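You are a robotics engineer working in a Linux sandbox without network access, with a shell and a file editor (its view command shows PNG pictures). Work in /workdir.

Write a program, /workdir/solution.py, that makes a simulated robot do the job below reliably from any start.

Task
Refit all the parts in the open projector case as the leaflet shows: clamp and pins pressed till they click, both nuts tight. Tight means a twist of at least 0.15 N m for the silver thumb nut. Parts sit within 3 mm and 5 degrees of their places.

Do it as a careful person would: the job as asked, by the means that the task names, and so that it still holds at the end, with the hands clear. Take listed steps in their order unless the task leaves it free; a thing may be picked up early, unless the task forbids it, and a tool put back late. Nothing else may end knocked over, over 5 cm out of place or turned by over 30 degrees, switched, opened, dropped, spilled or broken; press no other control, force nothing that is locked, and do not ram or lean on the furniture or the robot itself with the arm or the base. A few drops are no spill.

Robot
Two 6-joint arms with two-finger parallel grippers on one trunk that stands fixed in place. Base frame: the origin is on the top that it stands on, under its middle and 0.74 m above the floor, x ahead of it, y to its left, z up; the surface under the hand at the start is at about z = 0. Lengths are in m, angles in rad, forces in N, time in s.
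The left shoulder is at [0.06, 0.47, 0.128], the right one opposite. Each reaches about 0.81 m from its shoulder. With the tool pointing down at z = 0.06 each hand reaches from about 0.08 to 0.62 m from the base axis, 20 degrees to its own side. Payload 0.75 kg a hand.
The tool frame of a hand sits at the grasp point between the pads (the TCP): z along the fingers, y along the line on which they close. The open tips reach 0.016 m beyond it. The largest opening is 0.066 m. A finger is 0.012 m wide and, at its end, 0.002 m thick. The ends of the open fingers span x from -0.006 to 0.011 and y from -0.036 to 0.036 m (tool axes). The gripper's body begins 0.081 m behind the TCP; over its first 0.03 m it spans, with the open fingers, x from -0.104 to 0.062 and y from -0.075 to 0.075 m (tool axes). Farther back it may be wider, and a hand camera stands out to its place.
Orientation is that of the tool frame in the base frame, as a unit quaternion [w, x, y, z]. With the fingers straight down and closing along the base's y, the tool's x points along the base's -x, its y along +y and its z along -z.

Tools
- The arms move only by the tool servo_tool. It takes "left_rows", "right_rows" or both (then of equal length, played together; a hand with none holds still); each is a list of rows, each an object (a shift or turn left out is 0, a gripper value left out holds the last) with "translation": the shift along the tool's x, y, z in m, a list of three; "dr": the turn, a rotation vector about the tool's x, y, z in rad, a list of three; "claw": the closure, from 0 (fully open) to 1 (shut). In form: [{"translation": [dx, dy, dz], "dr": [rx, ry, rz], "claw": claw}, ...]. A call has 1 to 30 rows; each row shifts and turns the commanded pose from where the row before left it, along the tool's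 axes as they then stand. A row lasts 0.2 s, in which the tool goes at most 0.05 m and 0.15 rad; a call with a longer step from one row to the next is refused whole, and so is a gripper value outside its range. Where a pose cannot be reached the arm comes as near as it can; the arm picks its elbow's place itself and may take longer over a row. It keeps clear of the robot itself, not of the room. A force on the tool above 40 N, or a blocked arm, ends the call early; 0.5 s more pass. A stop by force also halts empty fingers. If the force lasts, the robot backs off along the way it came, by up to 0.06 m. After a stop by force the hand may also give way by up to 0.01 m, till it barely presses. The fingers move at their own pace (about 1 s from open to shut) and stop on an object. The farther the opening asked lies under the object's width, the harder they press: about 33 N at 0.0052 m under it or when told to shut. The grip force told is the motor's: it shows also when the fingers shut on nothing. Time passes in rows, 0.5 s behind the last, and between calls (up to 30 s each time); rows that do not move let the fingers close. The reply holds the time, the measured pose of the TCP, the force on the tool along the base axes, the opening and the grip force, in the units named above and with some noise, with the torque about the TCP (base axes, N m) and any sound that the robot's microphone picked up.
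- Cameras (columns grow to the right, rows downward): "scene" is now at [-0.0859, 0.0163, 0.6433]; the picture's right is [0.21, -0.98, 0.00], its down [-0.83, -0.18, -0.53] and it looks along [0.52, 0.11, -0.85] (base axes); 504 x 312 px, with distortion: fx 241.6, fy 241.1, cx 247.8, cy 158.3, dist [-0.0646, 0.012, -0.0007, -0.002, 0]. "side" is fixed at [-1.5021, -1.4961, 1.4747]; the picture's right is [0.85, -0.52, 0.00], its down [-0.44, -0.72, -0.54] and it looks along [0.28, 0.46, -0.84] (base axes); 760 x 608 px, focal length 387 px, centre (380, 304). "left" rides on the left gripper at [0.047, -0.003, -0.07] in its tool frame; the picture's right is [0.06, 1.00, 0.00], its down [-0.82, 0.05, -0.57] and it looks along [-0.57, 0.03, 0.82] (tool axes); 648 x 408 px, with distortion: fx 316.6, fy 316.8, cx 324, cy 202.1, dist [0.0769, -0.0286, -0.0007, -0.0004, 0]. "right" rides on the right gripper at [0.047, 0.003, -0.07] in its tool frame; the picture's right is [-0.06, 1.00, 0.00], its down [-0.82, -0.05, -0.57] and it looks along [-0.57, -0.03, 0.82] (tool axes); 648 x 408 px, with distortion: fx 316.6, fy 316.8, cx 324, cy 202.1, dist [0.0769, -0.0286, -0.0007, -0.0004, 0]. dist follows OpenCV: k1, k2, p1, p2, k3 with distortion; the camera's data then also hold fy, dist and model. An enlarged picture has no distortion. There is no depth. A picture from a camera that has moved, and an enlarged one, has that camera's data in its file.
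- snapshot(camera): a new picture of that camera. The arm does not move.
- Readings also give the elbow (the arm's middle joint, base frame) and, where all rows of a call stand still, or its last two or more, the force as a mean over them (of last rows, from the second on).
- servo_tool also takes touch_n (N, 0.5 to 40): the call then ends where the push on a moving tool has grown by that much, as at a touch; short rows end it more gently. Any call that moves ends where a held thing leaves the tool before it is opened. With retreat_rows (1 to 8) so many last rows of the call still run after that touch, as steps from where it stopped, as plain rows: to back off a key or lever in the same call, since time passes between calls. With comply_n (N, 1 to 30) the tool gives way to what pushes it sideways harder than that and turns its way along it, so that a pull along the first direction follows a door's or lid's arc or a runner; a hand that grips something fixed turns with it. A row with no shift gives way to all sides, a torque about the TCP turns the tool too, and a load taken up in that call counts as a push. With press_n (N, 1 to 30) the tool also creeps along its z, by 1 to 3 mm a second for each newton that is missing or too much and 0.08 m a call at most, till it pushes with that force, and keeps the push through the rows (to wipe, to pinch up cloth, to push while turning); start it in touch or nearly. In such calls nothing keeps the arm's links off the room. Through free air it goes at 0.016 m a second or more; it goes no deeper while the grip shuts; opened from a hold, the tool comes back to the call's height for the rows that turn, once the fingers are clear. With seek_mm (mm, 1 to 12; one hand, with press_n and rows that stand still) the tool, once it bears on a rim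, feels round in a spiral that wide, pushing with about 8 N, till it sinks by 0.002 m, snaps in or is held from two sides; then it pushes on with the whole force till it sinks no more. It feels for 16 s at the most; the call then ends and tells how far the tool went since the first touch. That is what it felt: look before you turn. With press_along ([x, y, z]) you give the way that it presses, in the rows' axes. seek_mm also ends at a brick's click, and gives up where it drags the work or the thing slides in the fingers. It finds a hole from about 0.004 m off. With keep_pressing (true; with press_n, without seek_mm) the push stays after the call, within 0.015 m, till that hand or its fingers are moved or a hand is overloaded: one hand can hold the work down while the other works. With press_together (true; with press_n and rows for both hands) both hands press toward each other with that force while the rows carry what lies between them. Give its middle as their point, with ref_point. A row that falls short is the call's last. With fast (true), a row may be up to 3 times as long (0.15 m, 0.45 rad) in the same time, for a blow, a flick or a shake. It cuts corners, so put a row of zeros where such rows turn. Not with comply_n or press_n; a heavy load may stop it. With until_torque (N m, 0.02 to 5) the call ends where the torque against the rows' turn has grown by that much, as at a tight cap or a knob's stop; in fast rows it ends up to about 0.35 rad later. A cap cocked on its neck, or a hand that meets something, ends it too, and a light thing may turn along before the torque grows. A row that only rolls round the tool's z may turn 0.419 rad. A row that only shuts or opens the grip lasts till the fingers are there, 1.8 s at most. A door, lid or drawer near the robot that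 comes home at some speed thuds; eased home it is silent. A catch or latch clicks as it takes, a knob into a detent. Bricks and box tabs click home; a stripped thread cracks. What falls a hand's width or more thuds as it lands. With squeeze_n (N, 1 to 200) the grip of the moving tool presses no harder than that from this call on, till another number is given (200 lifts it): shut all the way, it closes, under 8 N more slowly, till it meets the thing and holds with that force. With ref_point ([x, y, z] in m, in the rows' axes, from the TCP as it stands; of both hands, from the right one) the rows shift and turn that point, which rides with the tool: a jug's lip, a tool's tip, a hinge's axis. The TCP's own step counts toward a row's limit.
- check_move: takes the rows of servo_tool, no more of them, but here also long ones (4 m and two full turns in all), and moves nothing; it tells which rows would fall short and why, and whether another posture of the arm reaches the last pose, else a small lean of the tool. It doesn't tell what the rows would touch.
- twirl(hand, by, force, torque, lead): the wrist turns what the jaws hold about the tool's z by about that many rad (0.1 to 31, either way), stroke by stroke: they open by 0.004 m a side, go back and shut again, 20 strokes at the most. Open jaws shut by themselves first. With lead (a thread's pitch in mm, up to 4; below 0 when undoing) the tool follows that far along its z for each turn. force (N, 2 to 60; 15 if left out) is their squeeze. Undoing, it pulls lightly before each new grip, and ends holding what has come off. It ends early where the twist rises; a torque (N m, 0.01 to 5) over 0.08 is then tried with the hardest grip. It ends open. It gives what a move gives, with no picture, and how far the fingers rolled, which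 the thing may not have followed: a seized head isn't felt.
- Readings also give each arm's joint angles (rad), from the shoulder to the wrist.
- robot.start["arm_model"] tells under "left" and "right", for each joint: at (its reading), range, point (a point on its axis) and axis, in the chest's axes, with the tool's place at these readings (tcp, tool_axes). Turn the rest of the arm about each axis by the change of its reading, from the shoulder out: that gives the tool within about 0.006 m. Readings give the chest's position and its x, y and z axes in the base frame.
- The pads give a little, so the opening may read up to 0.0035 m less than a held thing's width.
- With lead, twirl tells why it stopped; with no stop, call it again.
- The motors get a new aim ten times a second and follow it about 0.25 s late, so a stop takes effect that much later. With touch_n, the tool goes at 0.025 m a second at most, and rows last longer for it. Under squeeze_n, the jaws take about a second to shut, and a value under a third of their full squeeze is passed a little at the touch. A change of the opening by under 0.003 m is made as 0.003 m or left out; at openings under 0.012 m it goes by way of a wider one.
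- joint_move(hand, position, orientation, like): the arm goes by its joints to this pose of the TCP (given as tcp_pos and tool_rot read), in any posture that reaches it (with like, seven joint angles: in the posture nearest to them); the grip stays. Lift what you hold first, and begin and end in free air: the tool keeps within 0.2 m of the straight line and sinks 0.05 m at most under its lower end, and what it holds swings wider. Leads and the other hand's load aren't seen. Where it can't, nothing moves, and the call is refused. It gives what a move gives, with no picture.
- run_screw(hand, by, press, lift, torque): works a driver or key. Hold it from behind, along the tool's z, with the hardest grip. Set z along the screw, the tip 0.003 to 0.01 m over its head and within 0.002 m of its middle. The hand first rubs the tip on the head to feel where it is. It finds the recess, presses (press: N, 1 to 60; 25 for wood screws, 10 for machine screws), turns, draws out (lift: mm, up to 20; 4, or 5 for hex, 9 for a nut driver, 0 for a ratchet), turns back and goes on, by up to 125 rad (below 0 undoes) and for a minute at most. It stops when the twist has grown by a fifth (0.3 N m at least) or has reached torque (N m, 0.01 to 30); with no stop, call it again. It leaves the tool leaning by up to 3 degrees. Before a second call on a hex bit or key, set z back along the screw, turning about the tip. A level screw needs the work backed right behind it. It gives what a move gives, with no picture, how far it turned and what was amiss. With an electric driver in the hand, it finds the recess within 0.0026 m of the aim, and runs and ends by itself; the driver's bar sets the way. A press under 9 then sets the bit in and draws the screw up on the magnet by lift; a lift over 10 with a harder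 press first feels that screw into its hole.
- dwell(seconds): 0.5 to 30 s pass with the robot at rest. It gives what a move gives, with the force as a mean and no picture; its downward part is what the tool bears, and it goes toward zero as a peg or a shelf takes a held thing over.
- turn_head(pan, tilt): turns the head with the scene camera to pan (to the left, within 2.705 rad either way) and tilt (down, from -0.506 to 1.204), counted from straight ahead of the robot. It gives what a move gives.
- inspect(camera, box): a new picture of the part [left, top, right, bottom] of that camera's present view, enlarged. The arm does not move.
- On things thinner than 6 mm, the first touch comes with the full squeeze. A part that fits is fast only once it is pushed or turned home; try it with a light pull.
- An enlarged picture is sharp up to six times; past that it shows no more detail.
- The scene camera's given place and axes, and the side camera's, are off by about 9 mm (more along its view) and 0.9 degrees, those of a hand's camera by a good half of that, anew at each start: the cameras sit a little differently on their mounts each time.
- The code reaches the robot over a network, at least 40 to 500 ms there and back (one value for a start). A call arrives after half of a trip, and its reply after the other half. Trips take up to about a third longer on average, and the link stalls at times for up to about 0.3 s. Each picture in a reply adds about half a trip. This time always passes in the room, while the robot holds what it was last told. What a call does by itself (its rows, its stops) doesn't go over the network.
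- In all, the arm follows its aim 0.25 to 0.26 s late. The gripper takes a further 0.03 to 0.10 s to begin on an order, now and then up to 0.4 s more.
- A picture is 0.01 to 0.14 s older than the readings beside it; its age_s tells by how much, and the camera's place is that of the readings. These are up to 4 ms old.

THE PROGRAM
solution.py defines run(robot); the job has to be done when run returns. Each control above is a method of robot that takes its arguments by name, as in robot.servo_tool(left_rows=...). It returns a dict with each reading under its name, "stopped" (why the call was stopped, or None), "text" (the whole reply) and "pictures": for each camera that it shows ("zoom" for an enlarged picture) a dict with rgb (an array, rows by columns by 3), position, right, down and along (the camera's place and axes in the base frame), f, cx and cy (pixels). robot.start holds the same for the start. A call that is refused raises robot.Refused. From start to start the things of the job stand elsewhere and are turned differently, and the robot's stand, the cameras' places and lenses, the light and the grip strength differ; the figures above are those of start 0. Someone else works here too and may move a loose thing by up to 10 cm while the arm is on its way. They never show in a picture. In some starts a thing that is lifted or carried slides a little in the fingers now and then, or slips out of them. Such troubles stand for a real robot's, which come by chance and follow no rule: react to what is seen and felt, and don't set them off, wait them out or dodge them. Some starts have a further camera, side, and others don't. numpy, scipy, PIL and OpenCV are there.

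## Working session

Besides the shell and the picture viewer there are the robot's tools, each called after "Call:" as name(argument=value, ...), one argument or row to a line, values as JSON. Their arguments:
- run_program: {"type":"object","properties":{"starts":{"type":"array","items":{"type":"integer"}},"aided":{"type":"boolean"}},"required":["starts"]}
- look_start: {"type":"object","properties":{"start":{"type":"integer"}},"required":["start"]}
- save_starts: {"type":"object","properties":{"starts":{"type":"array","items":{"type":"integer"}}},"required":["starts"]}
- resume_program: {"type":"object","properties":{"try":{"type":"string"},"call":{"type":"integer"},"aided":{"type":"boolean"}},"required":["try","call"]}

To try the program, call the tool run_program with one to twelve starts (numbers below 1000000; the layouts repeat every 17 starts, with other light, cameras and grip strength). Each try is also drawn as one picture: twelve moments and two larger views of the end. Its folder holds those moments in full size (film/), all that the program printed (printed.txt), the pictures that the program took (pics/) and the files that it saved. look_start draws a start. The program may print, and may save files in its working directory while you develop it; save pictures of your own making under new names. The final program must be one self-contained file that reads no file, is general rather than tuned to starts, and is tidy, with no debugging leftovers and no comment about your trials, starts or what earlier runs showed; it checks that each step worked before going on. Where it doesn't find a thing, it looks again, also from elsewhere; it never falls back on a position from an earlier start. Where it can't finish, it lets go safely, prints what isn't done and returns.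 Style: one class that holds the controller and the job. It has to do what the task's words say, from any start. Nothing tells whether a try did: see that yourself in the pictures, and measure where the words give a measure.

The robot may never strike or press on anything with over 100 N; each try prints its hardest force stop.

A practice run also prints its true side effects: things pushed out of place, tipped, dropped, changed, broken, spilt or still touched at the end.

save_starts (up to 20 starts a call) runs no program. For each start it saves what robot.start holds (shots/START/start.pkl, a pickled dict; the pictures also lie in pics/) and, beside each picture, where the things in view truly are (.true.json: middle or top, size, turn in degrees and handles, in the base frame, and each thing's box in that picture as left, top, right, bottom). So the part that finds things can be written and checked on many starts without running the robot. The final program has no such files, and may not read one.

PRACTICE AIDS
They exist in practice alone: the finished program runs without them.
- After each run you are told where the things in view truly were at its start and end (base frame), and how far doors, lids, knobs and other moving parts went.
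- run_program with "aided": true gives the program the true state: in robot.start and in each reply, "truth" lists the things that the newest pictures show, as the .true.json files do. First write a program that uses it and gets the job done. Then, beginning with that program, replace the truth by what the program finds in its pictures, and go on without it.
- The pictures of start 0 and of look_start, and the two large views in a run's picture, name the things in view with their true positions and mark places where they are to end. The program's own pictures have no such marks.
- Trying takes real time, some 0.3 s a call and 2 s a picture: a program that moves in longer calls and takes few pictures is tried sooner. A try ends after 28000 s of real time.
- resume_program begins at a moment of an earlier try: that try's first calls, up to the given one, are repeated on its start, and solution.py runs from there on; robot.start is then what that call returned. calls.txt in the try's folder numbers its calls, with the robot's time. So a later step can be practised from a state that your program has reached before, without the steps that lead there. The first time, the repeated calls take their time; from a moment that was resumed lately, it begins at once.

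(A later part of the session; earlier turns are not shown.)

View /workdir/runs/032_start7/film.png

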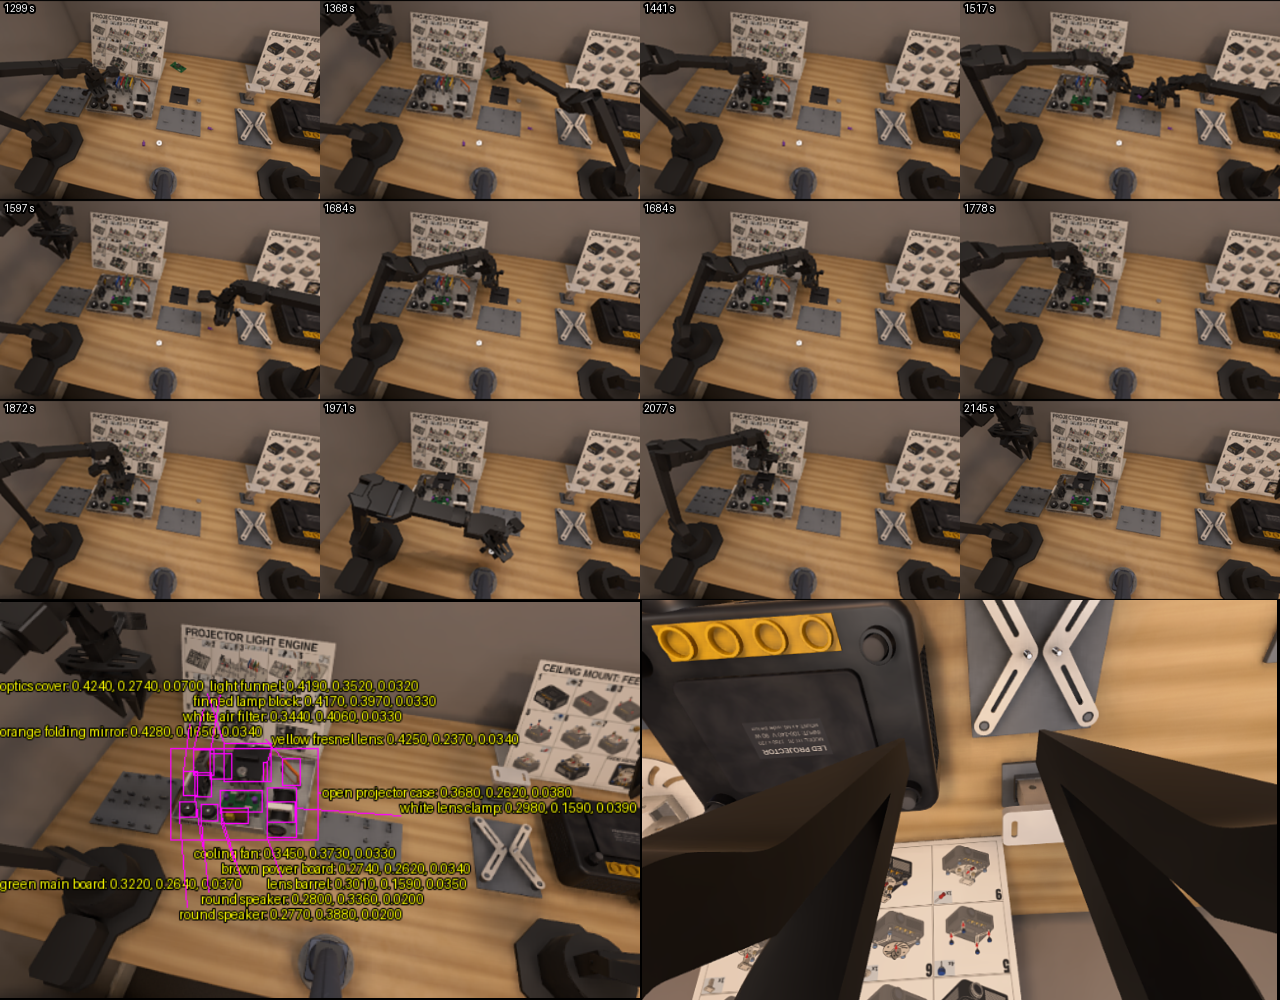

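```bash
cd /workdir/dev; cat parts.py; cat mo.py
```

```text
from scenery import *


# ---------------------------------------------------------------- solids, for keeping things apart

def solid_of(shape):
    """The convex hulls of a shape's pieces, as (low corner, high corner, planes)."""
    hulls = [ConvexHull(corners) for corners, _, _ in shape]
    return [(hull.min_bound, hull.max_bound, np.unique(hull.equations.round(5), axis=0)) for hull in hulls]


def distance(solid, points, most):
    """How far points, given in a solid's frame, stay out of it; `most` at the most."""
    for low, high, planes in solid:
        near = points[((points > low - most) & (points < high + most)).all(1)]
        if len(near):
            most = min(most, (near @ planes[:, :3].T + planes[:, 3]).max(1).min())
    return most


def thinned(points, spacing):
    return points[np.unique(np.floor(points / spacing) @ (1e8, 1e4, 1), return_index=True)[1]]


def cloud_of(model, spacing):
    """Points all over a model's surface."""
    points = [model.corners, model.points[model.sharp]]
    for face, normal in zip(model.faces, model.normals):
        corners = model.corners[face]
        if normal.any():
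            along = unit(corners[1] - corners[0])
            axes = np.array([along, np.cross(normal, along)])
            flat = ((corners - corners[0]) @ axes.T).astype(np.float32)
            grid = itertools.product(*(np.arange(a + spacing / 2, b, spacing) for a, b in zip(flat.min(0), flat.max(0))))
            points += [[corners[0] + p @ axes] for p in grid if cv2.pointPolygonTest(flat, p, False) > 0]
    points = np.concatenate(points)
    return np.r_[thinned(points, spacing / 2), thinned(model.corners, spacing / 4)]


# ---------------------------------------------------------------- what there is to know of each part

X, Y, Z = np.eye(3)
SIDES = (-Z, X, -X, Y, -Y, Z)


class Thing(Record):
    """A record that is equal only to itself."""
    __eq__, __ne__, __hash__ = object.__eq__, object.__ne__, object.__hash__


def lying(model, down):
    """The pose in which a model rests on the table with about this direction down."""
    planes = ConvexHull(model.corners).equations
    plane = planes[(planes[:, :3] @ unit(down)).argmax()]
    axis = np.cross(plane[:3], -Z)
    axis = unit(axis) if np.linalg.norm(axis) > 1e-6 else X
    return pose(rotation_of(axis * np.arccos(np.clip(-plane[2], -1, 1))), (0, 0, -plane[3]))


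def symmetries_of(middle, **folds):
    """The turns about its middle that leave a part looking the same."""
    turns = [[turn(axis, 360 * k / fold) for k in range(fold)] for axis, fold in folds.items()]
    return [shift(*middle) @ np.linalg.multi_dot([np.eye(4), np.eye(4), *each]) @ shift(*-middle)
            for each in itertools.product(*turns)]


def kind_of(shape, cue, downs, grips, entry, **folds):
    """A kind of part. `cue` is its most telling colour; `downs` are the directions that may point down as it lies,
    the usual one first; `entry` is how deep it goes into its guides. A grip is (middle, closing direction, width,
    how far the fingertips pass the middle, drawback)."""
    model = build(shape, 0.7)
    return Thing(model=model, cue=model.palette[cue], rests=[lying(model, down) for down in downs], grips=grips,
                  entry=entry, symmetries=symmetries_of(model.middle, **folds), cloud=cloud_of(model, 3.0),
                  solid=solid_of(shape), grain=min(2.5, model.radius / 12),
                  round=folds.get('z', 1) > 4, oblong=folds == {'z': 2, 'x': 2}, grasps={}, fixing=None)


def flat_grips(width, length, height, depth=5):
    """Grips for a plate: by its faces along the top, and across its edges for when it has fallen over."""
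    grips = [((0, y, height - 6), X, width, depth, abs(y) / 30) for y in (0, -16, 16)]
    past = width / 2 - 1
    return grips + [((0, y, height / 2), Z, height, past, 1) for y in (-14, 14)] + [((0, 0, 16), Y, length, past, 2)]


def catalogue():
    """The parts in the leaflet's order, each (name, kind, place in the case)."""
    def plate(*colours):
        return kind_of(plate_shape(*colours), 0, (-Z, X), flat_grips(6, 58, 52), 22, z=2, x=2)

    funnel = kind_of(funnel_shape(), 1, (-Z, X, (-1, 0, -0.1), (0, 1, 0.2), (0, -1, 0.2), (-0.2, 0, 1)),
                     [((0, 0, 32), X, 44, 5, 0), ((18, 0, 34), Y, 51, 5, 2), ((0, 0, 4), Y, 52, 2, 3)], 10)
    lamp = kind_of(lamp_shape(), 0, SIDES, [((0, 0, 34), Y, 52, 5, 0), ((0, 0, 16), Y, 52, 5, 1),
                                            ((0, 0, 44), X, 29, 2, 1), ((0, 0, 25), Z, 50, 5, 2)], 12)
    barrel = kind_of(barrel_shape(), 0, (-Z, X, -X, Z, Y, -Y), [((0, y, 29), axis, 46, 7, abs(y + 42) / 20 + cost)
                     for y in (-42, -25, -62) for axis, cost in ((X, 0), (Z, 1))], 18)
    mirror = kind_of(mirror_shape(), 0, (-Z, X, -X, Y), flat_grips(6, 72, 52)[:-1], 22, x=2)
    clamp = kind_of(clamp_shape(), 0, (Y, -Z, Z, X), [((x, 0, 57), Y, 16, 3, abs(x) / 15) for x in (0, -16, 16)]
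                    + [((27.5, 0, z), X, 5, 4, 0) for z in (14, 32)] + [((27.5, 0, 16), Y, 16, 4, 1)]
                    + [((x, 0, 56.6), Z, 9, 4, 0.5) for x in (0, 14)], 12, z=2)
    fan = kind_of(fan_shape(), 0, (-Z, X), [((0, 0, 34), Y, 50, 5, 0), ((0, 16, 43), X, 15, 4, 0.5),
                                            ((0, 0, 14), Y, 50, 5, 1)], 18, z=2, x=4)
    sieve = kind_of(filter_shape(), 0, (-Z, X), flat_grips(8, 52, 50), 20, z=2, x=2)
    power = kind_of(power_shape(), 0, ((-1, 0, -0.2), (1, 0, -0.3), -Z, (-1, -0.5, 0.3), (1, 0.5, 0.2)),
                    [((0, y, 46), X, 4, 5, abs(y) / 30) for y in (0, -17, 17)]
                    + [((0, y, 26), Z, 52, 3, 0.5) for y in (0, -17, 17)]
                    + [((0, 0, z), Y, 58, 3, 1) for z in (12, 24)] + [((0, 0, 9), X, 8, 4, 1)], 16)
    speaker = kind_of(speaker_shape(), 0, (-Z, Z, X), [((0, 0, 15.5), X, 36, 4, 0), ((0, 0, 6), X, 36, 3, 1),
                                                       ((0, 0, 12), Z, 23, 5, 2)], 9, z=24)
    board = kind_of(board_shape(), 0, (-Z, (0, 0.8, 0.7), (0.4, 0, 1), Z),
                    [((0, 0, 11), Y, 24, 4, 0), ((0, 0, 11), X, 24, 4, 0.3), ((30, 0, 1), Y, 52, 3, 3),
                     ((39, 14, 1), Z, 2, 4, 3)], 7, z=2)
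    pin = kind_of(pin_shape(), 0, (X, Z), [((0, 0, 8), X, 13.4, 4, 0), ((0, 0, -8.5), X, 4.6, 4.5, 0.5),
                                           ((0, 0, 2.5), Z, 25, 3, 4)], 10, z=24)
    cover = kind_of(cover_shape(), 0, (-Z, (0, 0.3, 1)), [((x, 0, 11), Y, 10, 5, abs(x) / 15) for x in (0, -18, 18)]
                    + [((x, 48, 1.2), Z, 2.5, 5, 3) for x in (-25, 25)] + [((0, 0, 11), X, 59, 4, 4)], 15, z=2)
    nut = kind_of(nut_shape(), 0, (-Z, Z, X), [((0, 0, 11), X, 24.4, 3.5, 0), ((0, 0, 8), Z, 16, 5, 2)], 13, z=24)
    clamp.fixing, sieve.fixing, pin.fixing, nut.fixing = 'click', 'friction', 'click', 'thread'
    parts = [('funnel', funnel, -87, 55, 0, 0), ('lamp block', lamp, -133, 55, 0, 0),
             ('blue lens', plate((44, 72, 130)), -45, 55, 0, 0), ('red glass', plate((160, 40, 29)), -21, 55, 0, 0),
             ('green panel', plate((48, 110, 52), (38, 36, 30)), 3, 55, 0, 0),
             ('yellow lens', plate((185, 138, 22)), 27, 55, 0, 0), ('lens barrel', barrel, 100, -22, 0, 0),
             ('mirror', mirror, 100, 55, 0, 45), ('clamp', clamp, 100, -75, 0, 0), ('fan', fan, -112, -18, 0, 0),
             ('filter', sieve, -145, -18, 0, 0), ('power board', power, -5, -94, 0, 90),
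             ('first speaker', speaker, -131, -85, 0, 0), ('second speaker', speaker, -78, -85, 0, 0),
             ('main board', board, -5, -46, 19.8, 0), ('first pin', pin, -41, -46, 21.6, 0),
             ('second pin', pin, 31, -46, 21.6, 0), ('cover', cover, -9, 55, 53, 0),
             ('first nut', nut, -9, 8, 55.5, 0), ('second nut', nut, -9, 102, 55.5, 0)]
    return [Thing(name=name, kind=kind, place=shift(x, y, z) @ turn('z', yaw), T=None, done=False, pending=None)
            for name, kind, x, y, z, yaw in parts]
import sys,glob,cv2,numpy as np
run,cols,w=sys.argv[1],int(sys.argv[2]),int(sys.argv[3])
d=glob.glob(f'/workdir/runs/{run}*')[0]
fs=[f for a in sys.argv[4:] for f in sorted(glob.glob(f'{d}/ov/{a}.jpg') or glob.glob(f'{d}/ov/{a}[a-z]*.jpg') or glob.glob(f'{d}/{a}'),key=lambda f:(len(f),f))]
ims=[cv2.resize(cv2.imread(f),(w,int(w*.63)),interpolation=cv2.INTER_AREA) for f in fs]
while len(ims)%cols: ims.append(np.zeros_like(ims[0]))
cv2.imwrite('/workdir/v/a.png',np.vstack([np.hstack(ims[i:i+cols]) for i in range(0,len(ims),cols)])); print(len(fs))
```

```bash
cd /workdir/dev; grep -E "look (main board|cover|fan) |PLACED (main|cover|fan)" /workdir/runs/032_start7/trace.txt /workdir/runs/031_start9/trace.txt | cut -c1-150; ls /workdir/runs/032_start7/pics | head -5; grep -n "def board_shape" -A14 scenery.py; grep -n "def cover_shape" -A10 scenery.py; grep -n "def fan_shape" -A12 scenery.py
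```

```text
/workdir/runs/032_start7/trace.txt:1007 1322 look main board True 0.54 [ 1.2 -0.7 -0.4] [-0.3  0.1 -0.6]
/workdir/runs/032_start7/trace.txt:1038 1363 look main board True 0.77 [0.1 0.4 0.1] [ 0.4 -0.   0.1]
/workdir/runs/032_start7/trace.txt:1042 1366 look main board True 0.74 [-0.1  0.3  0. ] [ 0.1 -0.1 -0.2]
/workdir/runs/032_start7/trace.txt:1064 1396 look main board True 0.41 [-0.5 -0.2  0.5] [ 0.1 -0.1  0.5]
/workdir/runs/032_start7/trace.txt:1071 1410 look main board True 0.79 [-0.8  0.  -0.5] [-0.2 -0.   0.3]
/workdir/runs/032_start7/trace.txt:1077 1416 look main board True 0.81 [-0.1  0.   0. ] [ 0.   0.1 -0.1]
/workdir/runs/032_start7/trace.txt:1109 1446 PLACED main board True [0.78, 0.19, 0.14]
/workdir/runs/032_start7/trace.txt:1252 1684 look cover True 0.88 [ 0.2 -0.   0.3] [-0.1 -0.   0. ]
/workdir/runs/032_start7/trace.txt:1256 1687 look cover True 0.90 [ 0.2 -0.2 -0.1] [ 0.1 -0.1  0.1]
/workdir/runs/032_start7/trace.txt:1291 1722 PLACED cover True [0.75, 0.74, 0.18]
/workdir/runs/031_start9/trace.txt:546 720 look fan True 0.96 [-0.1 -0.1  0.4] [-0.1 -0.3 -0.2]
/workdir/runs/031_start9/trace.txt:548 722 look fan True 0.97 [ 0.  -1.1  0.1] [-0.1  0.  -0.2]
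/workdir/runs/031_start9/trace.txt:582 752 PLACED fan True [0.64, 0.42, 0.81]
/workdir/runs/031_start9/trace.txt:836 1132 look main board True 0.86 [0.5 0.7 0. ] [0.2 0.  0.1]
/workdir/runs/031_start9/trace.txt:842 1138 look main board True 0.85 [-0.1 -0.1 -0. ] [-0.1 -0.  -0. ]
/workdir/runs/031_start9/trace.txt:862 1163 look main board True 0.84 [-0.2 -0.6 -0.1] [ 0.1  0.1 -0.2]
/workdir/runs/031_start9/trace.txt:869 1177 look main board True 0.81 [-0.1  0.1  0.3] [-0.2 -0.1 -0.2]
/workdir/runs/031_start9/trace.txt:871 1179 look main board True 0.79 [ 0. -0. -0.] [-0.1  0.   0. ]
/workdir/runs/031_start9/trace.txt:901 1208 PLACED main board True [0.78, 0.29, 0.16]
/workdir/runs/031_start9/trace.txt:1047 1464 look cover True 0.82 [-0.2  1.5  0.1] [-0.1 -0.1  0.3]
/workdir/runs/031_start9/trace.txt:1049 1466 look cover True 0.86 [-0.   0.8  0.3] [-0.   0.1 -0.2]
/workdir/runs/031_start9/trace.txt:1094 1513 PLACED cover True [0.86, 0.37, 0.32]
1055_zoom.json
1055_zoom.png
1056_zoom.json
1056_zoom.png
1062_zoom.json
137:def board_shape():
138-    shape = box(-46, 46, -26, 26, 0, 1.8, (52, 98, 58)) + box(-12, 12, -12, 12, 1.8, 4.5, MIRROR)
139-    for y in np.linspace(-12, 10.7, 7):
140-        shape += box(-12, 12, y, y + 1.3, 4.5, 18, MIRROR)
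141-    half = rod(3.1, 0, 1.85, MIRROR, (36, 0), sides=16) + box(14, 32, -21, -16, 1.8, 4.4, (208, 187, 160))
142-    half += box(16, 28, 13, 22, 1.8, 3, (56, 53, 48))
143-    return shape + half + moved(half, turn('z', 180))
144-
145-
146-def pin_shape():
147-    return lathe([(1, -10), (2.4, -7.6), (2.4, 0), (7, 0), (7, 2), (6, 3), (6, 12), (7, 13), (7, 14.6), (6.6, 15)],
148-                 (94, 46, 98), sides=32)
149-
150-
151-def cover_shape():
151:def cover_shape():
152-    shape = box(-48, 48, -57, 57, 0, 2.5, BLACK) + box(-29.5, 29.5, -5, 5, 2.5, 18.5, BLACK)
153-    return shape + mirrored(rod(3.7, 0, 2.55, MIRROR, (0, 47), sides=16), 'y')
154-
155-
156-def nut_shape():
157-    return lathe([(2.7, 0), (9.5, 0), (9.5, 6), (12.2, 6), (12.2, 15.3), (11.5, 16), (2.7, 16)], MIRROR, hollow=True, sides=32)
158-
159-
160-# ---------------------------------------------------------------- the robot
161-
115:def fan_shape():
116-    a = np.arange(24) * np.pi / 12
117-    circle = np.c_[np.cos(a), np.sin(a)]
118-    square = circle / np.abs(circle).max(1, keepdims=True) * 25
119-    rings = [np.c_[np.full(24, x), ring + (0, 25)]
120-             for x, ring in ((-7.5, square), (7.5, square), (7.5, circle * 23.6), (-7.5, circle * 23.6))]
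121-    return loft(rings, BLACK, closed=True) + rod(9, -6, 6, BLACK, (0, 25), 'x', 16)
122-
123-
124-def power_shape():
125-    brown = (115, 70, 43)
126-    shape = box(-2, 2, -29, 29, 17, 52, brown) + box(-4, 4, -29, 29, 0, 17, brown)
127-    for centre in ((-17, 23), (-7, 23), (-12, 34)):
```

```bash
cd /workdir/dev; python mo.py 031_start9 3 520 836look 869look 1047look 1049look 546look 548look; ls /workdir/v; ls /workdir/runs/005*/pics | wc -l
```

```text
6
a.png
b.png
c.png
d.png
m0.png
m1.png
m2.png
o0.png
o1.png
o10.png
o11.png
o12.png
o13.png
o14.png
o15.png
o16.png
o2.png
o3.png
o4.png
o5.png
o6.png
o7.png
o8.png
o9.png
s0.png
s1.png
s10.png
s11.png
s12.png
s13.png
s14.png
s15.png
s16.png
s2.png
s3.png
s4.png
s5.png
s6.png
s7.png
s8.png
s9.png
240
```

View /workdir/v/a.png

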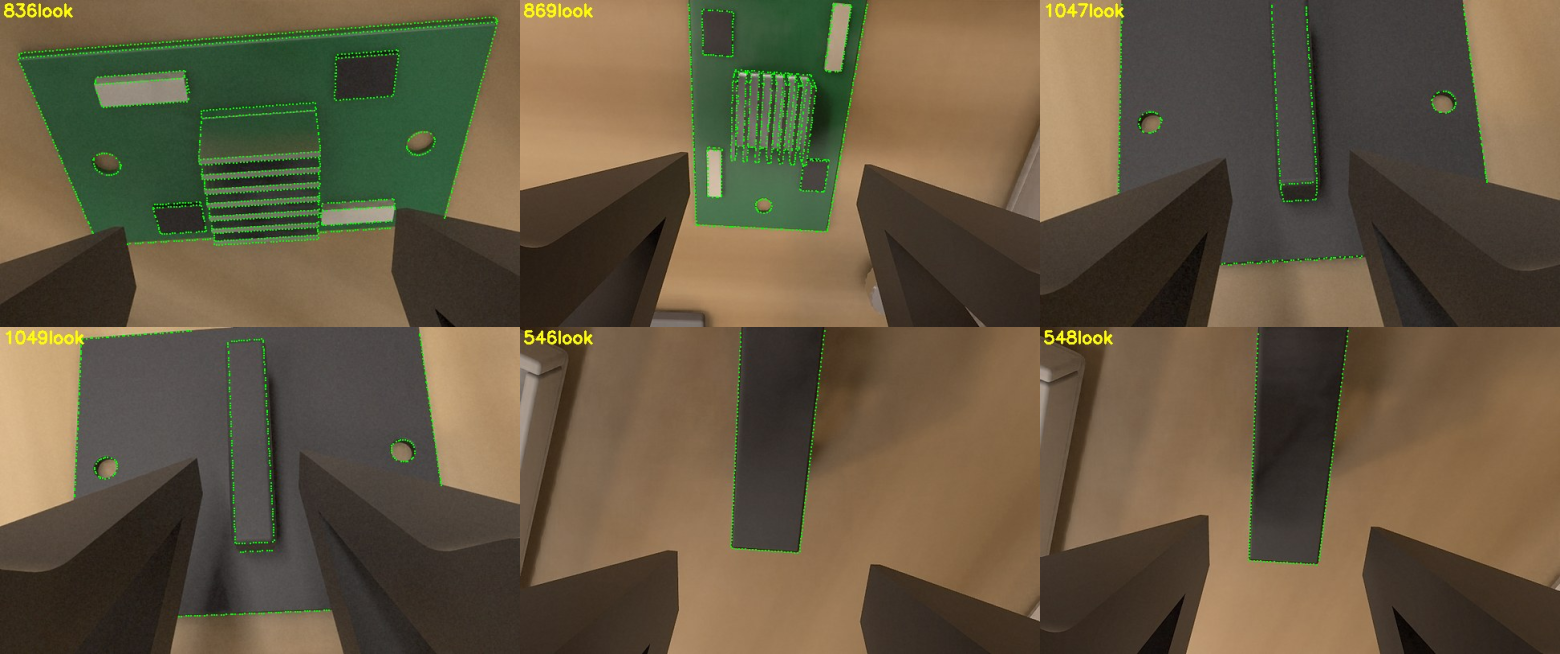

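```bash
cd /workdir/dev; sed -n 60,135p scenery.py; grep -hE "PLAN .*'hand_over'" /workdir/runs/0{26,28,31,30,32}_*/trace.txt | sed -E 's/^[0-9]+ [0-9]+ PLAN //; s/ \(.*//' | sort | uniq -c
```

```text
        shape += socket(40 + 27.5 * side, 45, 3, 8.5, 8, SLATE) + tube(2.7, 5.7, 0, 11, SLATE, (40 + 25 * side, 0))
        shape += rod(1.8, 0, 6, SLATE, (40 + 25 * side, -43), sides=12)
    return shape + slot(-62, 52, 3.5, 27.5, 5, 8, 90, SLATE)


def leaflet_shape():
    return moved(box(0, 3, -213, 213, 0, 303, PAPER), turn('y', 35.5))


# ---------------------------------------------------------------- the parts

def frame_shape(colour, half_length=29, half_width=3, height=52, bar=6):
    rings = [[(x, s * (half_length - inset), height / 2 + t * (height / 2 - inset))
              for s, t in ((-1, -1), (1, -1), (1, 1), (-1, 1))]
             for x, inset in ((-half_width, 0), (half_width, 0), (half_width, bar), (-half_width, bar))]
    return loft(rings, colour, closed=True)


def plate_shape(colour, pane=MIRROR):
    return frame_shape(colour) + box(-1, 1, -23, 23, 6, 46, pane)


def mirror_shape():
    orange = (215, 103, 28)
    return frame_shape(orange, 36, bar=5) + box(-1.3, 0, -31, 31, 5, 47, MIRROR) + box(0, 3, -31, 31, 5, 47, orange)


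def filter_shape():
    return frame_shape((225, 208, 188), 26, 4, 50, 5) + box(-2, 2, -21, 21, 5, 45, (110, 100, 92))


def lamp_shape():
    shape = box(7.2, 13.5, -26, 26, 0, 50, MIRROR)
    for y in np.linspace(-26, 24.3, 11):
        shape += box(-15, 7.2, y, y + 1.7, 0, 50, MIRROR)
    return shape + box(13.5, 14.3, -16, 16, 12, 44, (150, 73, 22)) + box(14.3, 15, -9, 9, 19, 37, (245, 185, 8))


def funnel_shape():
    ends = [[(x, -w, low), (x, w, low), (x, w, high), (x, -w, high)] for x, w, low, high in
            ((-22, 11, 16.6, 38.6), (22, 26, 7.4, 48), (22, 25.4, 8, 47.4), (-22, 10.4, 17.2, 38))]
    return box(-22, 22, -26, 26, 0, 7, (36, 31, 27)) + loft(ends, MIRROR, closed=True)


def barrel_shape():
    shape = box(-27, 27, -3, 3, 0, 54, BLACK) + rod(23, -84, -3, BLACK, (0, 29), 'y', 48)
    shape += rod(23.2, -98, -84, (102, 95, 89), (0, 29), 'y', 48)
    return shape + lathe([(19, -98), (23, -98), (20.6, -102), (19, -102)], BLACK, (0, 29), 'y', True, 48)


def clamp_shape():
    outline = [(-30, 0), (-25, 0), (-25, 52.2), (25, 52.2), (25, 0), (30, 0), (30, 61), (-30, 61)]
    return prism(outline, 'y', -7.8, 7.8, (215, 192, 168))


def fan_shape():
    a = np.arange(24) * np.pi / 12
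    circle = np.c_[np.cos(a), np.sin(a)]
    square = circle / np.abs(circle).max(1, keepdims=True) * 25
    rings = [np.c_[np.full(24, x), ring + (0, 25)]
             for x, ring in ((-7.5, square), (7.5, square), (7.5, circle * 23.6), (-7.5, circle * 23.6))]
    return loft(rings, BLACK, closed=True) + rod(9, -6, 6, BLACK, (0, 25), 'x', 16)


def power_shape():
    brown = (115, 70, 43)
    shape = box(-2, 2, -29, 29, 17, 52, brown) + box(-4, 4, -29, 29, 0, 17, brown)
    for centre in ((-17, 23), (-7, 23), (-12, 34)):
        shape += rod(4, 2, 11, (52, 50, 76), centre, 'x', 16)
    return shape + box(-11, -2, 6, 22, 20, 34, (220, 180, 30))


def speaker_shape():
    shape = rod(18, 0, 21.4, (54, 48, 42), sides=48) + rod(14.4, 21.4, 22.6, (54, 48, 42), sides=48)
    return shape + lathe([(6, 22.6), (5, 23.2), (3, 23.8), (0.5, 24)], (150, 140, 130))

     26 clamp
     13 first pin
     12 power board
      1 red glass
     13 second pin
```

```bash
cd /workdir/dev; for r in /workdir/runs/0{26,28,31}_*; do echo "$(basename $r): $(grep -hE "PLAN (fan|mirror) " $r/trace.txt | sed -E "s/^[0-9]+ [0-9]+ PLAN //; s/'//g; s/cost [0-9.]+, //; s/ [0-9]+s$//; s/gap, //" | tr '\n' ' ')"; done; grep -n "symmetries" *.py | grep -v "^t[0-9]\|^core\|^vision_old" | cut -c1-170
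```

```text
026_start2: mirror (pick_up, left, tilt 0, 21.0) mirror (fit_in, left, tilt 1, 13.0) fan (pick_up, left, tilt 0, 30.0) fan (fit_in, left, tilt 0, 22.0) 
026_start3: mirror (pick_up, left, tilt 0, 21.0) mirror (fit_in, left, tilt 1, 13.0) fan (pick_up, left, tilt 2, 30.0) fan (fit_in, left, tilt 1, 22.0) 
026_start5: mirror (pick_up, left, tilt 0, 21.0) mirror (fit_in, left, tilt 1, 13.0) fan (pick_up, left, tilt 1, 30.0) fan (fit_in, left, tilt 0, 22.0) 
026_start6: mirror (pick_up, left, tilt 1, 21.0) mirror (fit_in, left, tilt 1, 13.0) fan (pick_up, left, tilt 23, 30.0) fan (fit_in, left, tilt 21, 22.0) 
026_start7: mirror (pick_up, left, tilt 1, 21.0) mirror (fit_in, left, tilt 1, 13.0) fan (pick_up, left, tilt 23, 30.0) fan (fit_in, left, tilt 23, 22.0) 
026_start8: mirror (pick_up, left, tilt 0, 21.0) mirror (fit_in, left, tilt 1, 13.0) 
028_start10: mirror (pick_up, left, tilt 0, 21.0) mirror (fit_in, left, tilt 0, 13.0) fan (pick_up, left, tilt 0, 30.0) fan (fit_in, left, tilt 5, 22.0) 
028_start2: mirror (pick_up, left, tilt 1, 21.0) mirror (fit_in, left, tilt 1, 13.0) fan (pick_up, left, tilt 0, 30.0) fan (fit_in, left, tilt 1, 22.0) 
028_start5: mirror (pick_up, left, tilt 0, 21.0) mirror (fit_in, left, tilt 1, 13.0) fan (pick_up, left, tilt 1, 30.0) fan (fit_in, left, tilt 1, 22.0) 
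028_start8: mirror (pick_up, left, tilt 0, 21.0) mirror (put_down, left, tilt 1, 13.0) mirror (pick_up, left, tilt 0, 21.0) mirror (fit_in, left, tilt 1, 13.0) 
028_start9: mirror (pick_up, left, tilt 0, 21.0) mirror (fit_in, left, tilt 2, 13.0) fan (pick_up, left, tilt 0, 30.0) fan (fit_in, left, tilt 1, 22.0) 
031_start12: mirror (pick_up, left, tilt 0, 21.0) mirror (fit_in, left, tilt 1, 13.0) fan (pick_up, left, tilt 0, 30.0) fan (fit_in, left, tilt 3, 22.0) 
031_start14: mirror (pick_up, left, tilt 1, 21.0) mirror (fit_in, left, tilt 1, 13.0) fan (pick_up, left, tilt 0, 30.0) fan (fit_in, left, tilt 2, 22.0) 
031_start16: mirror (pick_up, left, tilt 2, 21.0) mirror (fit_in, left, tilt 0, 13.0) fan (pick_up, left, tilt 0, 30.0) fan (fit_in, left, tilt 1, 22.0) 
031_start9: mirror (pick_up, left, tilt 0, 21.0) mirror (fit_in, left, tilt 2, 13.0) fan (pick_up, left, tilt 0, 30.0) fan (fit_in, left, tilt 1, 22.0) 
detect.py:5:def turned_rests(model, rests, symmetries=(np.eye(4),), step=6.0):
detect.py:9:        span = 360 / sum(abs(rest[2, :3] @ S[:3, :3] @ rest[2, :3] - 1) < 1e-3 for S in symmetries)
job1.py:248:            tries = search(view, kind.model, turned_rests(kind.model, rests, kind.symmetries),
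job1.py:285:            ups = [S[:3, :3] @ rest[2, :3] for S in kind.symmetries]
job3.py:8:            grasps, turns = kind.grasps.setdefault(steps, []), np.array(kind.symmetries)
job3.py:55:        step = self.stance(arm, grasp, [place @ S for S in part.kind.symmetries], points, False, lift)
job3.py:77:        S = min(kind.symmetries, key=lambda S: (rest @ S @ grasp.T)[2, 2])
job3.py:93:        options = sorted(kind.symmetries, key=lambda S: abs(grasp.T[:3, 2] @ S[:3, :3] @ other.T[:3, 2] + 0.2))
job3.py:138:            poses = [shift(*middle + move) @ turn('z', yaw) @ shift(*-middle) @ part.T @ S for S in part.kind.symmetries]
job3.py:233:                poses = [lying_at[state] @ S for S in kind.symmetries]
p1.py:36:            grasps, turns = kind.grasps.setdefault(steps, []), np.array(kind.symmetries)
parts.py:60:def symmetries_of(middle, **folds):
parts.py:73:                  entry=entry, symmetries=symmetries_of(model.middle, **folds), cloud=cloud_of(model, 3.0),
```

```bash
cd /workdir/dev; grep -nE "PLAN second pin|TROUBLE|PLACED second pin" /workdir/runs/031_start14/trace.txt | cut -c1-150; for r in /workdir/runs/0{28,31,32}_*; do echo "$(basename $r): $(awk '/PLAN (first|second) pin \(.fit_in/{f=1;printf "| %s ", $9 $10 $11; next} /PLAN/{f=0} f&&/ load /{printf "%s ", $4} f&&/bear/{b=$0; n++} /PLACED (first|second) pin/{sub(/.*bear/,"",b); printf "bear%s ", b}' $r/trace.txt)"; done
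```

```text
957:687 1027 TROUBLE the left arm was stopped: stopped in row 7 (left hand): the held thing left the tool; the commanded pose is now the measured one
1428:1058 1646 PLAN second pin ('pick_up', 'left', 'cost 5.4', 'tilt 5', 'gap', 28.4) 63s
1446:1072 1695 PLAN second pin ('put_down', 'left', 'cost 4.8', 'tilt 6', 'gap', 20.4) 42s
1461:1083 1744 PLAN second pin ('pick_up', 'right', 'cost 4.3', 'tilt 6', 'gap', 19.6) 33s
1485:1101 1803 PLAN second pin ('hand_over', 'left', 'cost 4.6', 'tilt 45', 'gap', 24.4) 8s
1514:1125 1852 PLAN second pin ('fit_in', 'left', 'cost 5.1', 'tilt 14', 'gap', 20.4) 1s
1683:1219 1997 TROUBLE the second pin does not go in
1687:1222 1999 PLAN second pin ('put_down', 'left', 'cost 2.5', 'tilt 0', 'gap', 20.4) 1s
1728:1263 2038 PLAN second pin ('pick_up', 'right', 'cost 11.4', 'tilt 24', 'gap', 13.0) 27s
1748:1278 2100 PLAN second pin ('hand_over', 'left', 'cost 4.7', 'tilt 44', 'gap', 24.4) 7s
1772:1299 2142 PLAN second pin ('fit_in', 'left', 'cost 1.9', 'tilt 1', 'gap', 20.4) 0s
1812:1324 2184 PLACED second pin True [1, 0, 0]
028_start10: | 1.6','tilt0', 0.42 0.46 bear 0 [-0.5  0.2 -0.8] | 2.3','tilt0', 0.45 0.48 bear 0 [-0.2 -0.2  0.9] 
028_start2: | 2.7','tilt0', 0.42 0.43 bear 0 [-1.3  0.2  0.2] | 2.5','tilt0', 0.42 0.44 bear 0 [-0.4 -0.1  0.7] 
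028_start5: | 1.9','tilt1', 0.47 0.44 bear 0 [ 0.3 -0.9  1.5] | 1.9','tilt0', 0.49 0.46 bear 0 [-0.4  0.6 -0.4] 
028_start8: 
028_start9: 
031_start12: | 2.1','tilt1', 0.42 0.48 bear 0 [-0.1 -0.4  0.5] | 5.5','tilt12', 0.49 0.51 bear 0 [ 0.2  0.  -0.5] 
031_start14: | 2.7','tilt6', 0.39 0.42 bear 0 [ 0.8 -0.2  0.8] | 5.1','tilt14', 0.39 0.37 0.53 0.37 | 1.9','tilt1', 0.41 0.43 bear 0 [-0.3 -0.1 -0.4] 
031_start16: | 1.9','tilt1', 0.43 0.50 bear 0 [ 1.5 -0.1  0.5] | 2.2','tilt1', 0.47 0.49 bear 0 [-0.8 -0.3  0.8] 
031_start9: | 1.7','tilt0', 0.41 0.46 bear 0 [-0.1  0.3  0.8] | 1.8','tilt0', 0.46 0.48 bear 0 [-0.   0.4  0.4] 
032_start7: | 2.3','tilt0', 0.51 0.49 bear 0 [-0.4 -0.1 -0.1] | 2.1','tilt0', 0.48 0.50 bear 0 [-0.3  0.1  0.7] 
```

```bash
cd /workdir/dev; sed -n 1514,1600p /workdir/runs/031_start14/trace.txt | grep -v "  miss" | cut -c1-130; ls /workdir/runs/031_start14/ov | grep -E "^11[23][0-9](load|case).*jpg" | tr '\n' ' '
```

```text
1125 1852 PLAN second pin ('fit_in', 'left', 'cost 5.1', 'tilt 14', 'gap', 20.4) 1s
1126 1859   . joint l [302.1 -54.9 109.7] F [ 2.1 -2.   0.9] gap 11.6 g 33.0
1127 1866   . servo l 30 [336.3 150.5 100.2] F [ 0.5 -1.   2. ] gap 11.6 g 33.0
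1128 1868   . servo l 3 [336.  150.9  89.1] F [ 0.1 -0.8  2.3] gap 11.6 g 33.0
1129 1868 case l cam moved [ 0. -0.  0.] [-0.  0.  0.] rest [-0.   0.1  0.6] [ 0.1  0.  -0. ]
1131 1868 load 0.39 [-0.8 -0.1  3. ] [-0.2 -0.5  0. ]
1132 1875   . servo l 4 [335.4 148.   72.1] F [ 0.7 -0.2  3.3] gap 11.6 g 32.8
1133 1875 case l cam moved [-0. -0. -0.] [-0.  0.  0.] rest [-0.  0.  0.] [ 0.1 -0.  -0.1]
1135 1875 load 0.37 [-0.  0. -0.] [-0.  -0.2 -0. ]
1136 1882   . servo l 3 [335.9 148.5  65.5] F [ 1.  -2.   2.5] gap 11.6 g 32.7
1137 1883   . servo l 2 [336.4 149.2  61.7] F [ 0.  -0.5  3. ] gap 11.6 g 33.1
1138 1884   . servo l 2 [336.  149.5  60.1] F [-0.1  1.1 12. ] gap 11.6 g 33.3
1139 1885   . servo l 2 [336.  149.4  60.1] F [ 0.3 -0.3 14. ] gap 11.6 g 33.6
1140 1886   . servo l 2 [336.  149.4  60.1] F [-0.3  1.  12.8] gap 11.6 g 32.9
1141 1888   . servo l 2 [336.  149.4  60.1] F [-1.3  1.4 12.7] gap 11.6 g 33.2
1142 1889   . servo l 2 [336.  149.4  60.1] F [ 0.   0.8 12.6] gap 11.6 g 32.8
1143 1890   . servo l 3 [336.  149.4  60.1] F [ 0.4  2.8 12.3] gap 11.6 g 33.4
1144 1892   . servo l 3 [336.1 147.6  59.8] F [-6.6  7.8  7.8] gap 11.6 g 33.6
1145 1893   . servo l 2 [336.1 147.1  59.7] F [-5.4  6.7  7.9] gap 11.6 g 32.5
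1146 1894   . servo l 1 [336.1 147.   59.5] F [ 1.8 -3.5 15. ] gap 11.6 g 32.8
1146 1894   bear 6 [-0.3  1.8 -7.2]
1147 1895   . servo l 1 [336.  147.   59.5] F [ 1.2 -1.8 18.3] gap 11.6 g 32.7
1147 1895   bear 10 [-0.2  1.8 -7.2]
1148 1896   . servo l 1 [335.8 146.5  59. ] F [-0.1 -2.7 20.7] gap 11.6 g 32.4
1148 1896   bear 14 [-0.1  2.4 -6.7]
1149 1897   . servo l 1 [335.5 146.3  58.8] F [ 2.7 -4.7 21.8] gap 11.6 g 32.8
1149 1897   bear 16 [ 0.2  2.7 -6.5]
1150 1898   . servo l 1 [335.4 146.   58.5] F [ 2.  -4.2 23.7] Mz -0.09 gap 11.6 g 33.0
1150 1898   bear 18 [ 0.3  3.  -6.2]
1151 1899   . servo l 1 [335.1 144.6  57.1] F [ 4.8 -8.2 23.6] gap 11.6 g 33.2
1151 1899   bear 20 [ 0.5  4.6 -4.8]
1152 1900   . servo l 1 [335.  144.6  57. ] F [ 1.7 -4.1 21.8] Mz -0.09 gap 11.6 g 33.1
1152 1900   bear 20 [ 0.6  4.6 -4.7]
1153 1901   . servo l 1 [334.9 144.6  56.9] F [ 4.6 -7.2 24.3] gap 11.6 g 32.9
1153 1901   bear 22 [ 0.7  4.6 -4.6]
1154 1902   . servo l 1 [334.7 144.3  56.4] F [ 4.  -6.1 24.7] gap 11.6 g 32.6
1154 1902   bear 24 [ 0.8  4.8 -4.1]
1155 1903   . servo l 1 [334.7 144.1  55.6] F [ 5.3 -8.6 26.2] Mz -0.09 gap 11.6 g 33.3
1155 1903   bear 26 [ 0.9  5.1 -3.3]
1156 1904   . servo l 1 [334.5 143.7  54.6] F [ 5.2 -9.9 26.2] Mz -0.10 gap 11.6 g 33.4
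1156 1904   bear 26 [ 1.2  5.5 -2.3]
1157 1905   . servo l 1 [334.5 143.   53.8] F [ 6.7 -8.2 25.7] Mz -0.11 gap 11.6 g 33.5
1157 1905   bear 26 [ 1.1  6.2 -1.5]
1158 1906   . servo l 1 [332.4 142.5  47.9] F [ 6.  -9.3 30.1] gap 11.8 g 33.0
1158 1906   bear 28 [3.5 6.5 4.4]
1159 1907   . servo l 1 [332.3 142.5  47.9] F [ 4.6 -6.9 37.7] gap 11.6 g 32.9
1159 1907   bear 28 [3.5 6.5 4.4]
1160 1908   . servo l 1 [334.1 147.6  48.9] F [ 1.9 -3.5 -0.9] gap 11.8 g 33.3
1160 1908   bear 0 [1.8 1.1 3.4]
1161 1910   . servo l 6 [337.  149.8  67.9] F [ 0.9  0.6 -4.9] gap 11.6 g 32.9
1162 1910 case l cam moved [ 0.  0. -0.] [-0.  0.  0.] rest [ 0.1  0.1 -0.4] [ 0.  -0.1  0. ]
1164 1910 load 0.53 [-0.2  0.  -3.8] [  0.1 -36.2   0.1]
1165 1920   . servo l 30 [341.  155.6  66.4] F [ 0.7 -1.2  2.1] Mz -0.09 gap 11.6 g 33.4
1166 1924   . servo l 13 [340.7 155.9  63.5] F [ 0.4 -0.5  2.3] gap 11.6 g 32.8
1167 1925   . servo l 2 [341.3 155.4  59.7] F [ 0.5 -0.5  1.6] gap 11.6 g 33.2
1168 1926   . servo l 2 [341.8 155.3  56. ] F [0.9 0.  3.8] Mz -0.13 gap 11.6 g 32.9
1169 1927   . servo l 2 [342.  154.8  54.3] F [-0.4  1.7  8.1] gap 11.6 g 33.0
1170 1928   . servo l 2 [342.  154.8  54.3] F [-1.8  3.2  9.2] gap 11.6 g 33.2
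1171 1930   . servo l 2 [342.  154.8  54.3] F [ 0.3  1.2 10.1] Mz -0.11 gap 11.6 g 33.1
1172 1930   . servo l 1 [342.  154.7  54.3] F [ 3.  -2.2 11.5] gap 11.6 g 32.6
1172 1930   bear 6 [-1.1  0.8 -5.5]
1173 1932   . servo l 1 [342.  154.8  54.2] F [ 2.  -1.4 13.4] gap 11.6 g 33.0
1173 1932   bear 10 [-1.1  0.7 -5.4]
1174 1933   . servo l 1 [341.9 154.7  54.2] F [ 2.5 -1.6 16.5] Mz 0.09 gap 11.6 g 32.9
1174 1933   bear 14 [-1.   0.8 -5.4]
1175 1934   . servo l 1 [341.9 154.7  54.2] F [ 2.2 -3.2 21.8] gap 11.6 g 32.9
1175 1934   bear 18 [-1.   0.8 -5.4]
1176 1935   . servo l 1 [341.8 154.5  53.9] F [ 4.8 -4.7 21.7] gap 11.6 g 33.0
1176 1935   bear 20 [-0.9  0.9 -5.1]
1124load0.jpg 1124load1.jpg 1129case.jpg 1131load0.jpg 1131load1.jpg 1133case.jpg 1135load0.jpg 1135load1.jpg 
```

```bash
cd /workdir/dev; python mo.py 031_start14 3 560 1124load0 1131load0 1135load0 1124load1 1131load1 1135load1; sed -n 1485,1513p /workdir/runs/031_start14/trace.txt | grep -v "  miss" | cut -c1-130
```

```text
6
1101 1803 PLAN second pin ('hand_over', 'left', 'cost 4.6', 'tilt 45', 'gap', 24.4) 8s
1102 1813   . joint r [164.1  42.1  71.5] F [0.1 0.9 1.9] gap 2.9 g 33.1
1103 1820   . servo r 30 [277.1 -68.3  78.6] F [ 4.   4.  -1.7] Mz 0.18 gap 2.9 g 32.8
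1104 1823   . servo r 7 [287.1 -79.3  78.2] F [ 2.1  3.3 -3.1] gap 2.9 g 33.5
1106 1823 load 0.56 [ 0.1  0.  -0.2] [0.  0.1 0. ]
1107 1826   . servo l 1 [312.9 436.4 301.5] F [-0.3 -0.5 -1.8] gap 23.7 g 0.0
1108 1826   . joint l [312.8 436.4 301.5] F [1.6 0.8 0.4] gap 23.7 g 0.1
1109 1831   . servo l 20 [300.7 -11.  142.3] F [0.7 0.8 1.2] Mz -0.09 gap 23.7 g 0.0
1110 1831 look second pin True 0.49 [-0.6 -1.9  0.6] [ 0.4 -0.3 -0.3]
1111 1834   . servo l 5 [300.3 -37.9 126.3] F [-3.1  5.7  1. ] gap 23.7 g 0.0
1112 1834 look second pin True 0.45 [-0.5 -1.  -1.1] [ 1.2 -0.2  0.3]
1113 1837   . servo l 4 [301.3 -50.4 115.4] F [-0.8  2.4  1.4] Mz -0.12 gap 23.7 g 0.0
1114 1838   . servo l 1 [299.  -47.8 111.4] F [ 4.4 -6.4 -1.7] gap 23.7 g 0.0
1115 1839   . servo l 1 [300.7 -48.3 113. ] F [-0.2 -0.7  2.2] gap 23.7 g 0.1
1116 1840   . servo l 3 [302.2 -52.9 109.7] F [-3.1  5.3  0.4] Mz -0.14 gap 23.7 g 0.0
1117 1841   . servo l 1 [301.5 -53.9 110.2] F [-1.4  3.2  1.8] Mz -0.13 gap 11.6 g 32.9
1118 1842   . servo l 2 [301.6 -54.1 110.2] F [-1.5  3.9  2.2] Mz -0.14 gap 11.6 g 32.8
1119 1844   . servo r 1 [287.9 -80.7  79.6] F [ 0.8  1.8 -1.6] gap 16.0 g 0.0
1120 1846   . servo r 8 [ 288.9 -119.8  118.2] F [ 4.   5.1 -2.2] Mz -0.13 gap 16.0 g 0.0
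1121 1847   . joint r [ 289.  -119.7  118.4] F [0.9 1.8 1.4] Mz 0.15 gap 16.0 g 0.1
1122 1852   . servo r 20 [ 313.1 -436.9  300.9] F [-0.5 -0.3 -2.1] gap 16.0 g 0.0
1124 1852 load 0.42 [ 2.2 -0.  -1.5] [ 0.3 14.1  0. ]
1125 1852 STATE second pin [0.9 0.9 1.1 0.3 2.1 1.1] [0.7 1.1 1.  0.9 1.4 1.8]
```

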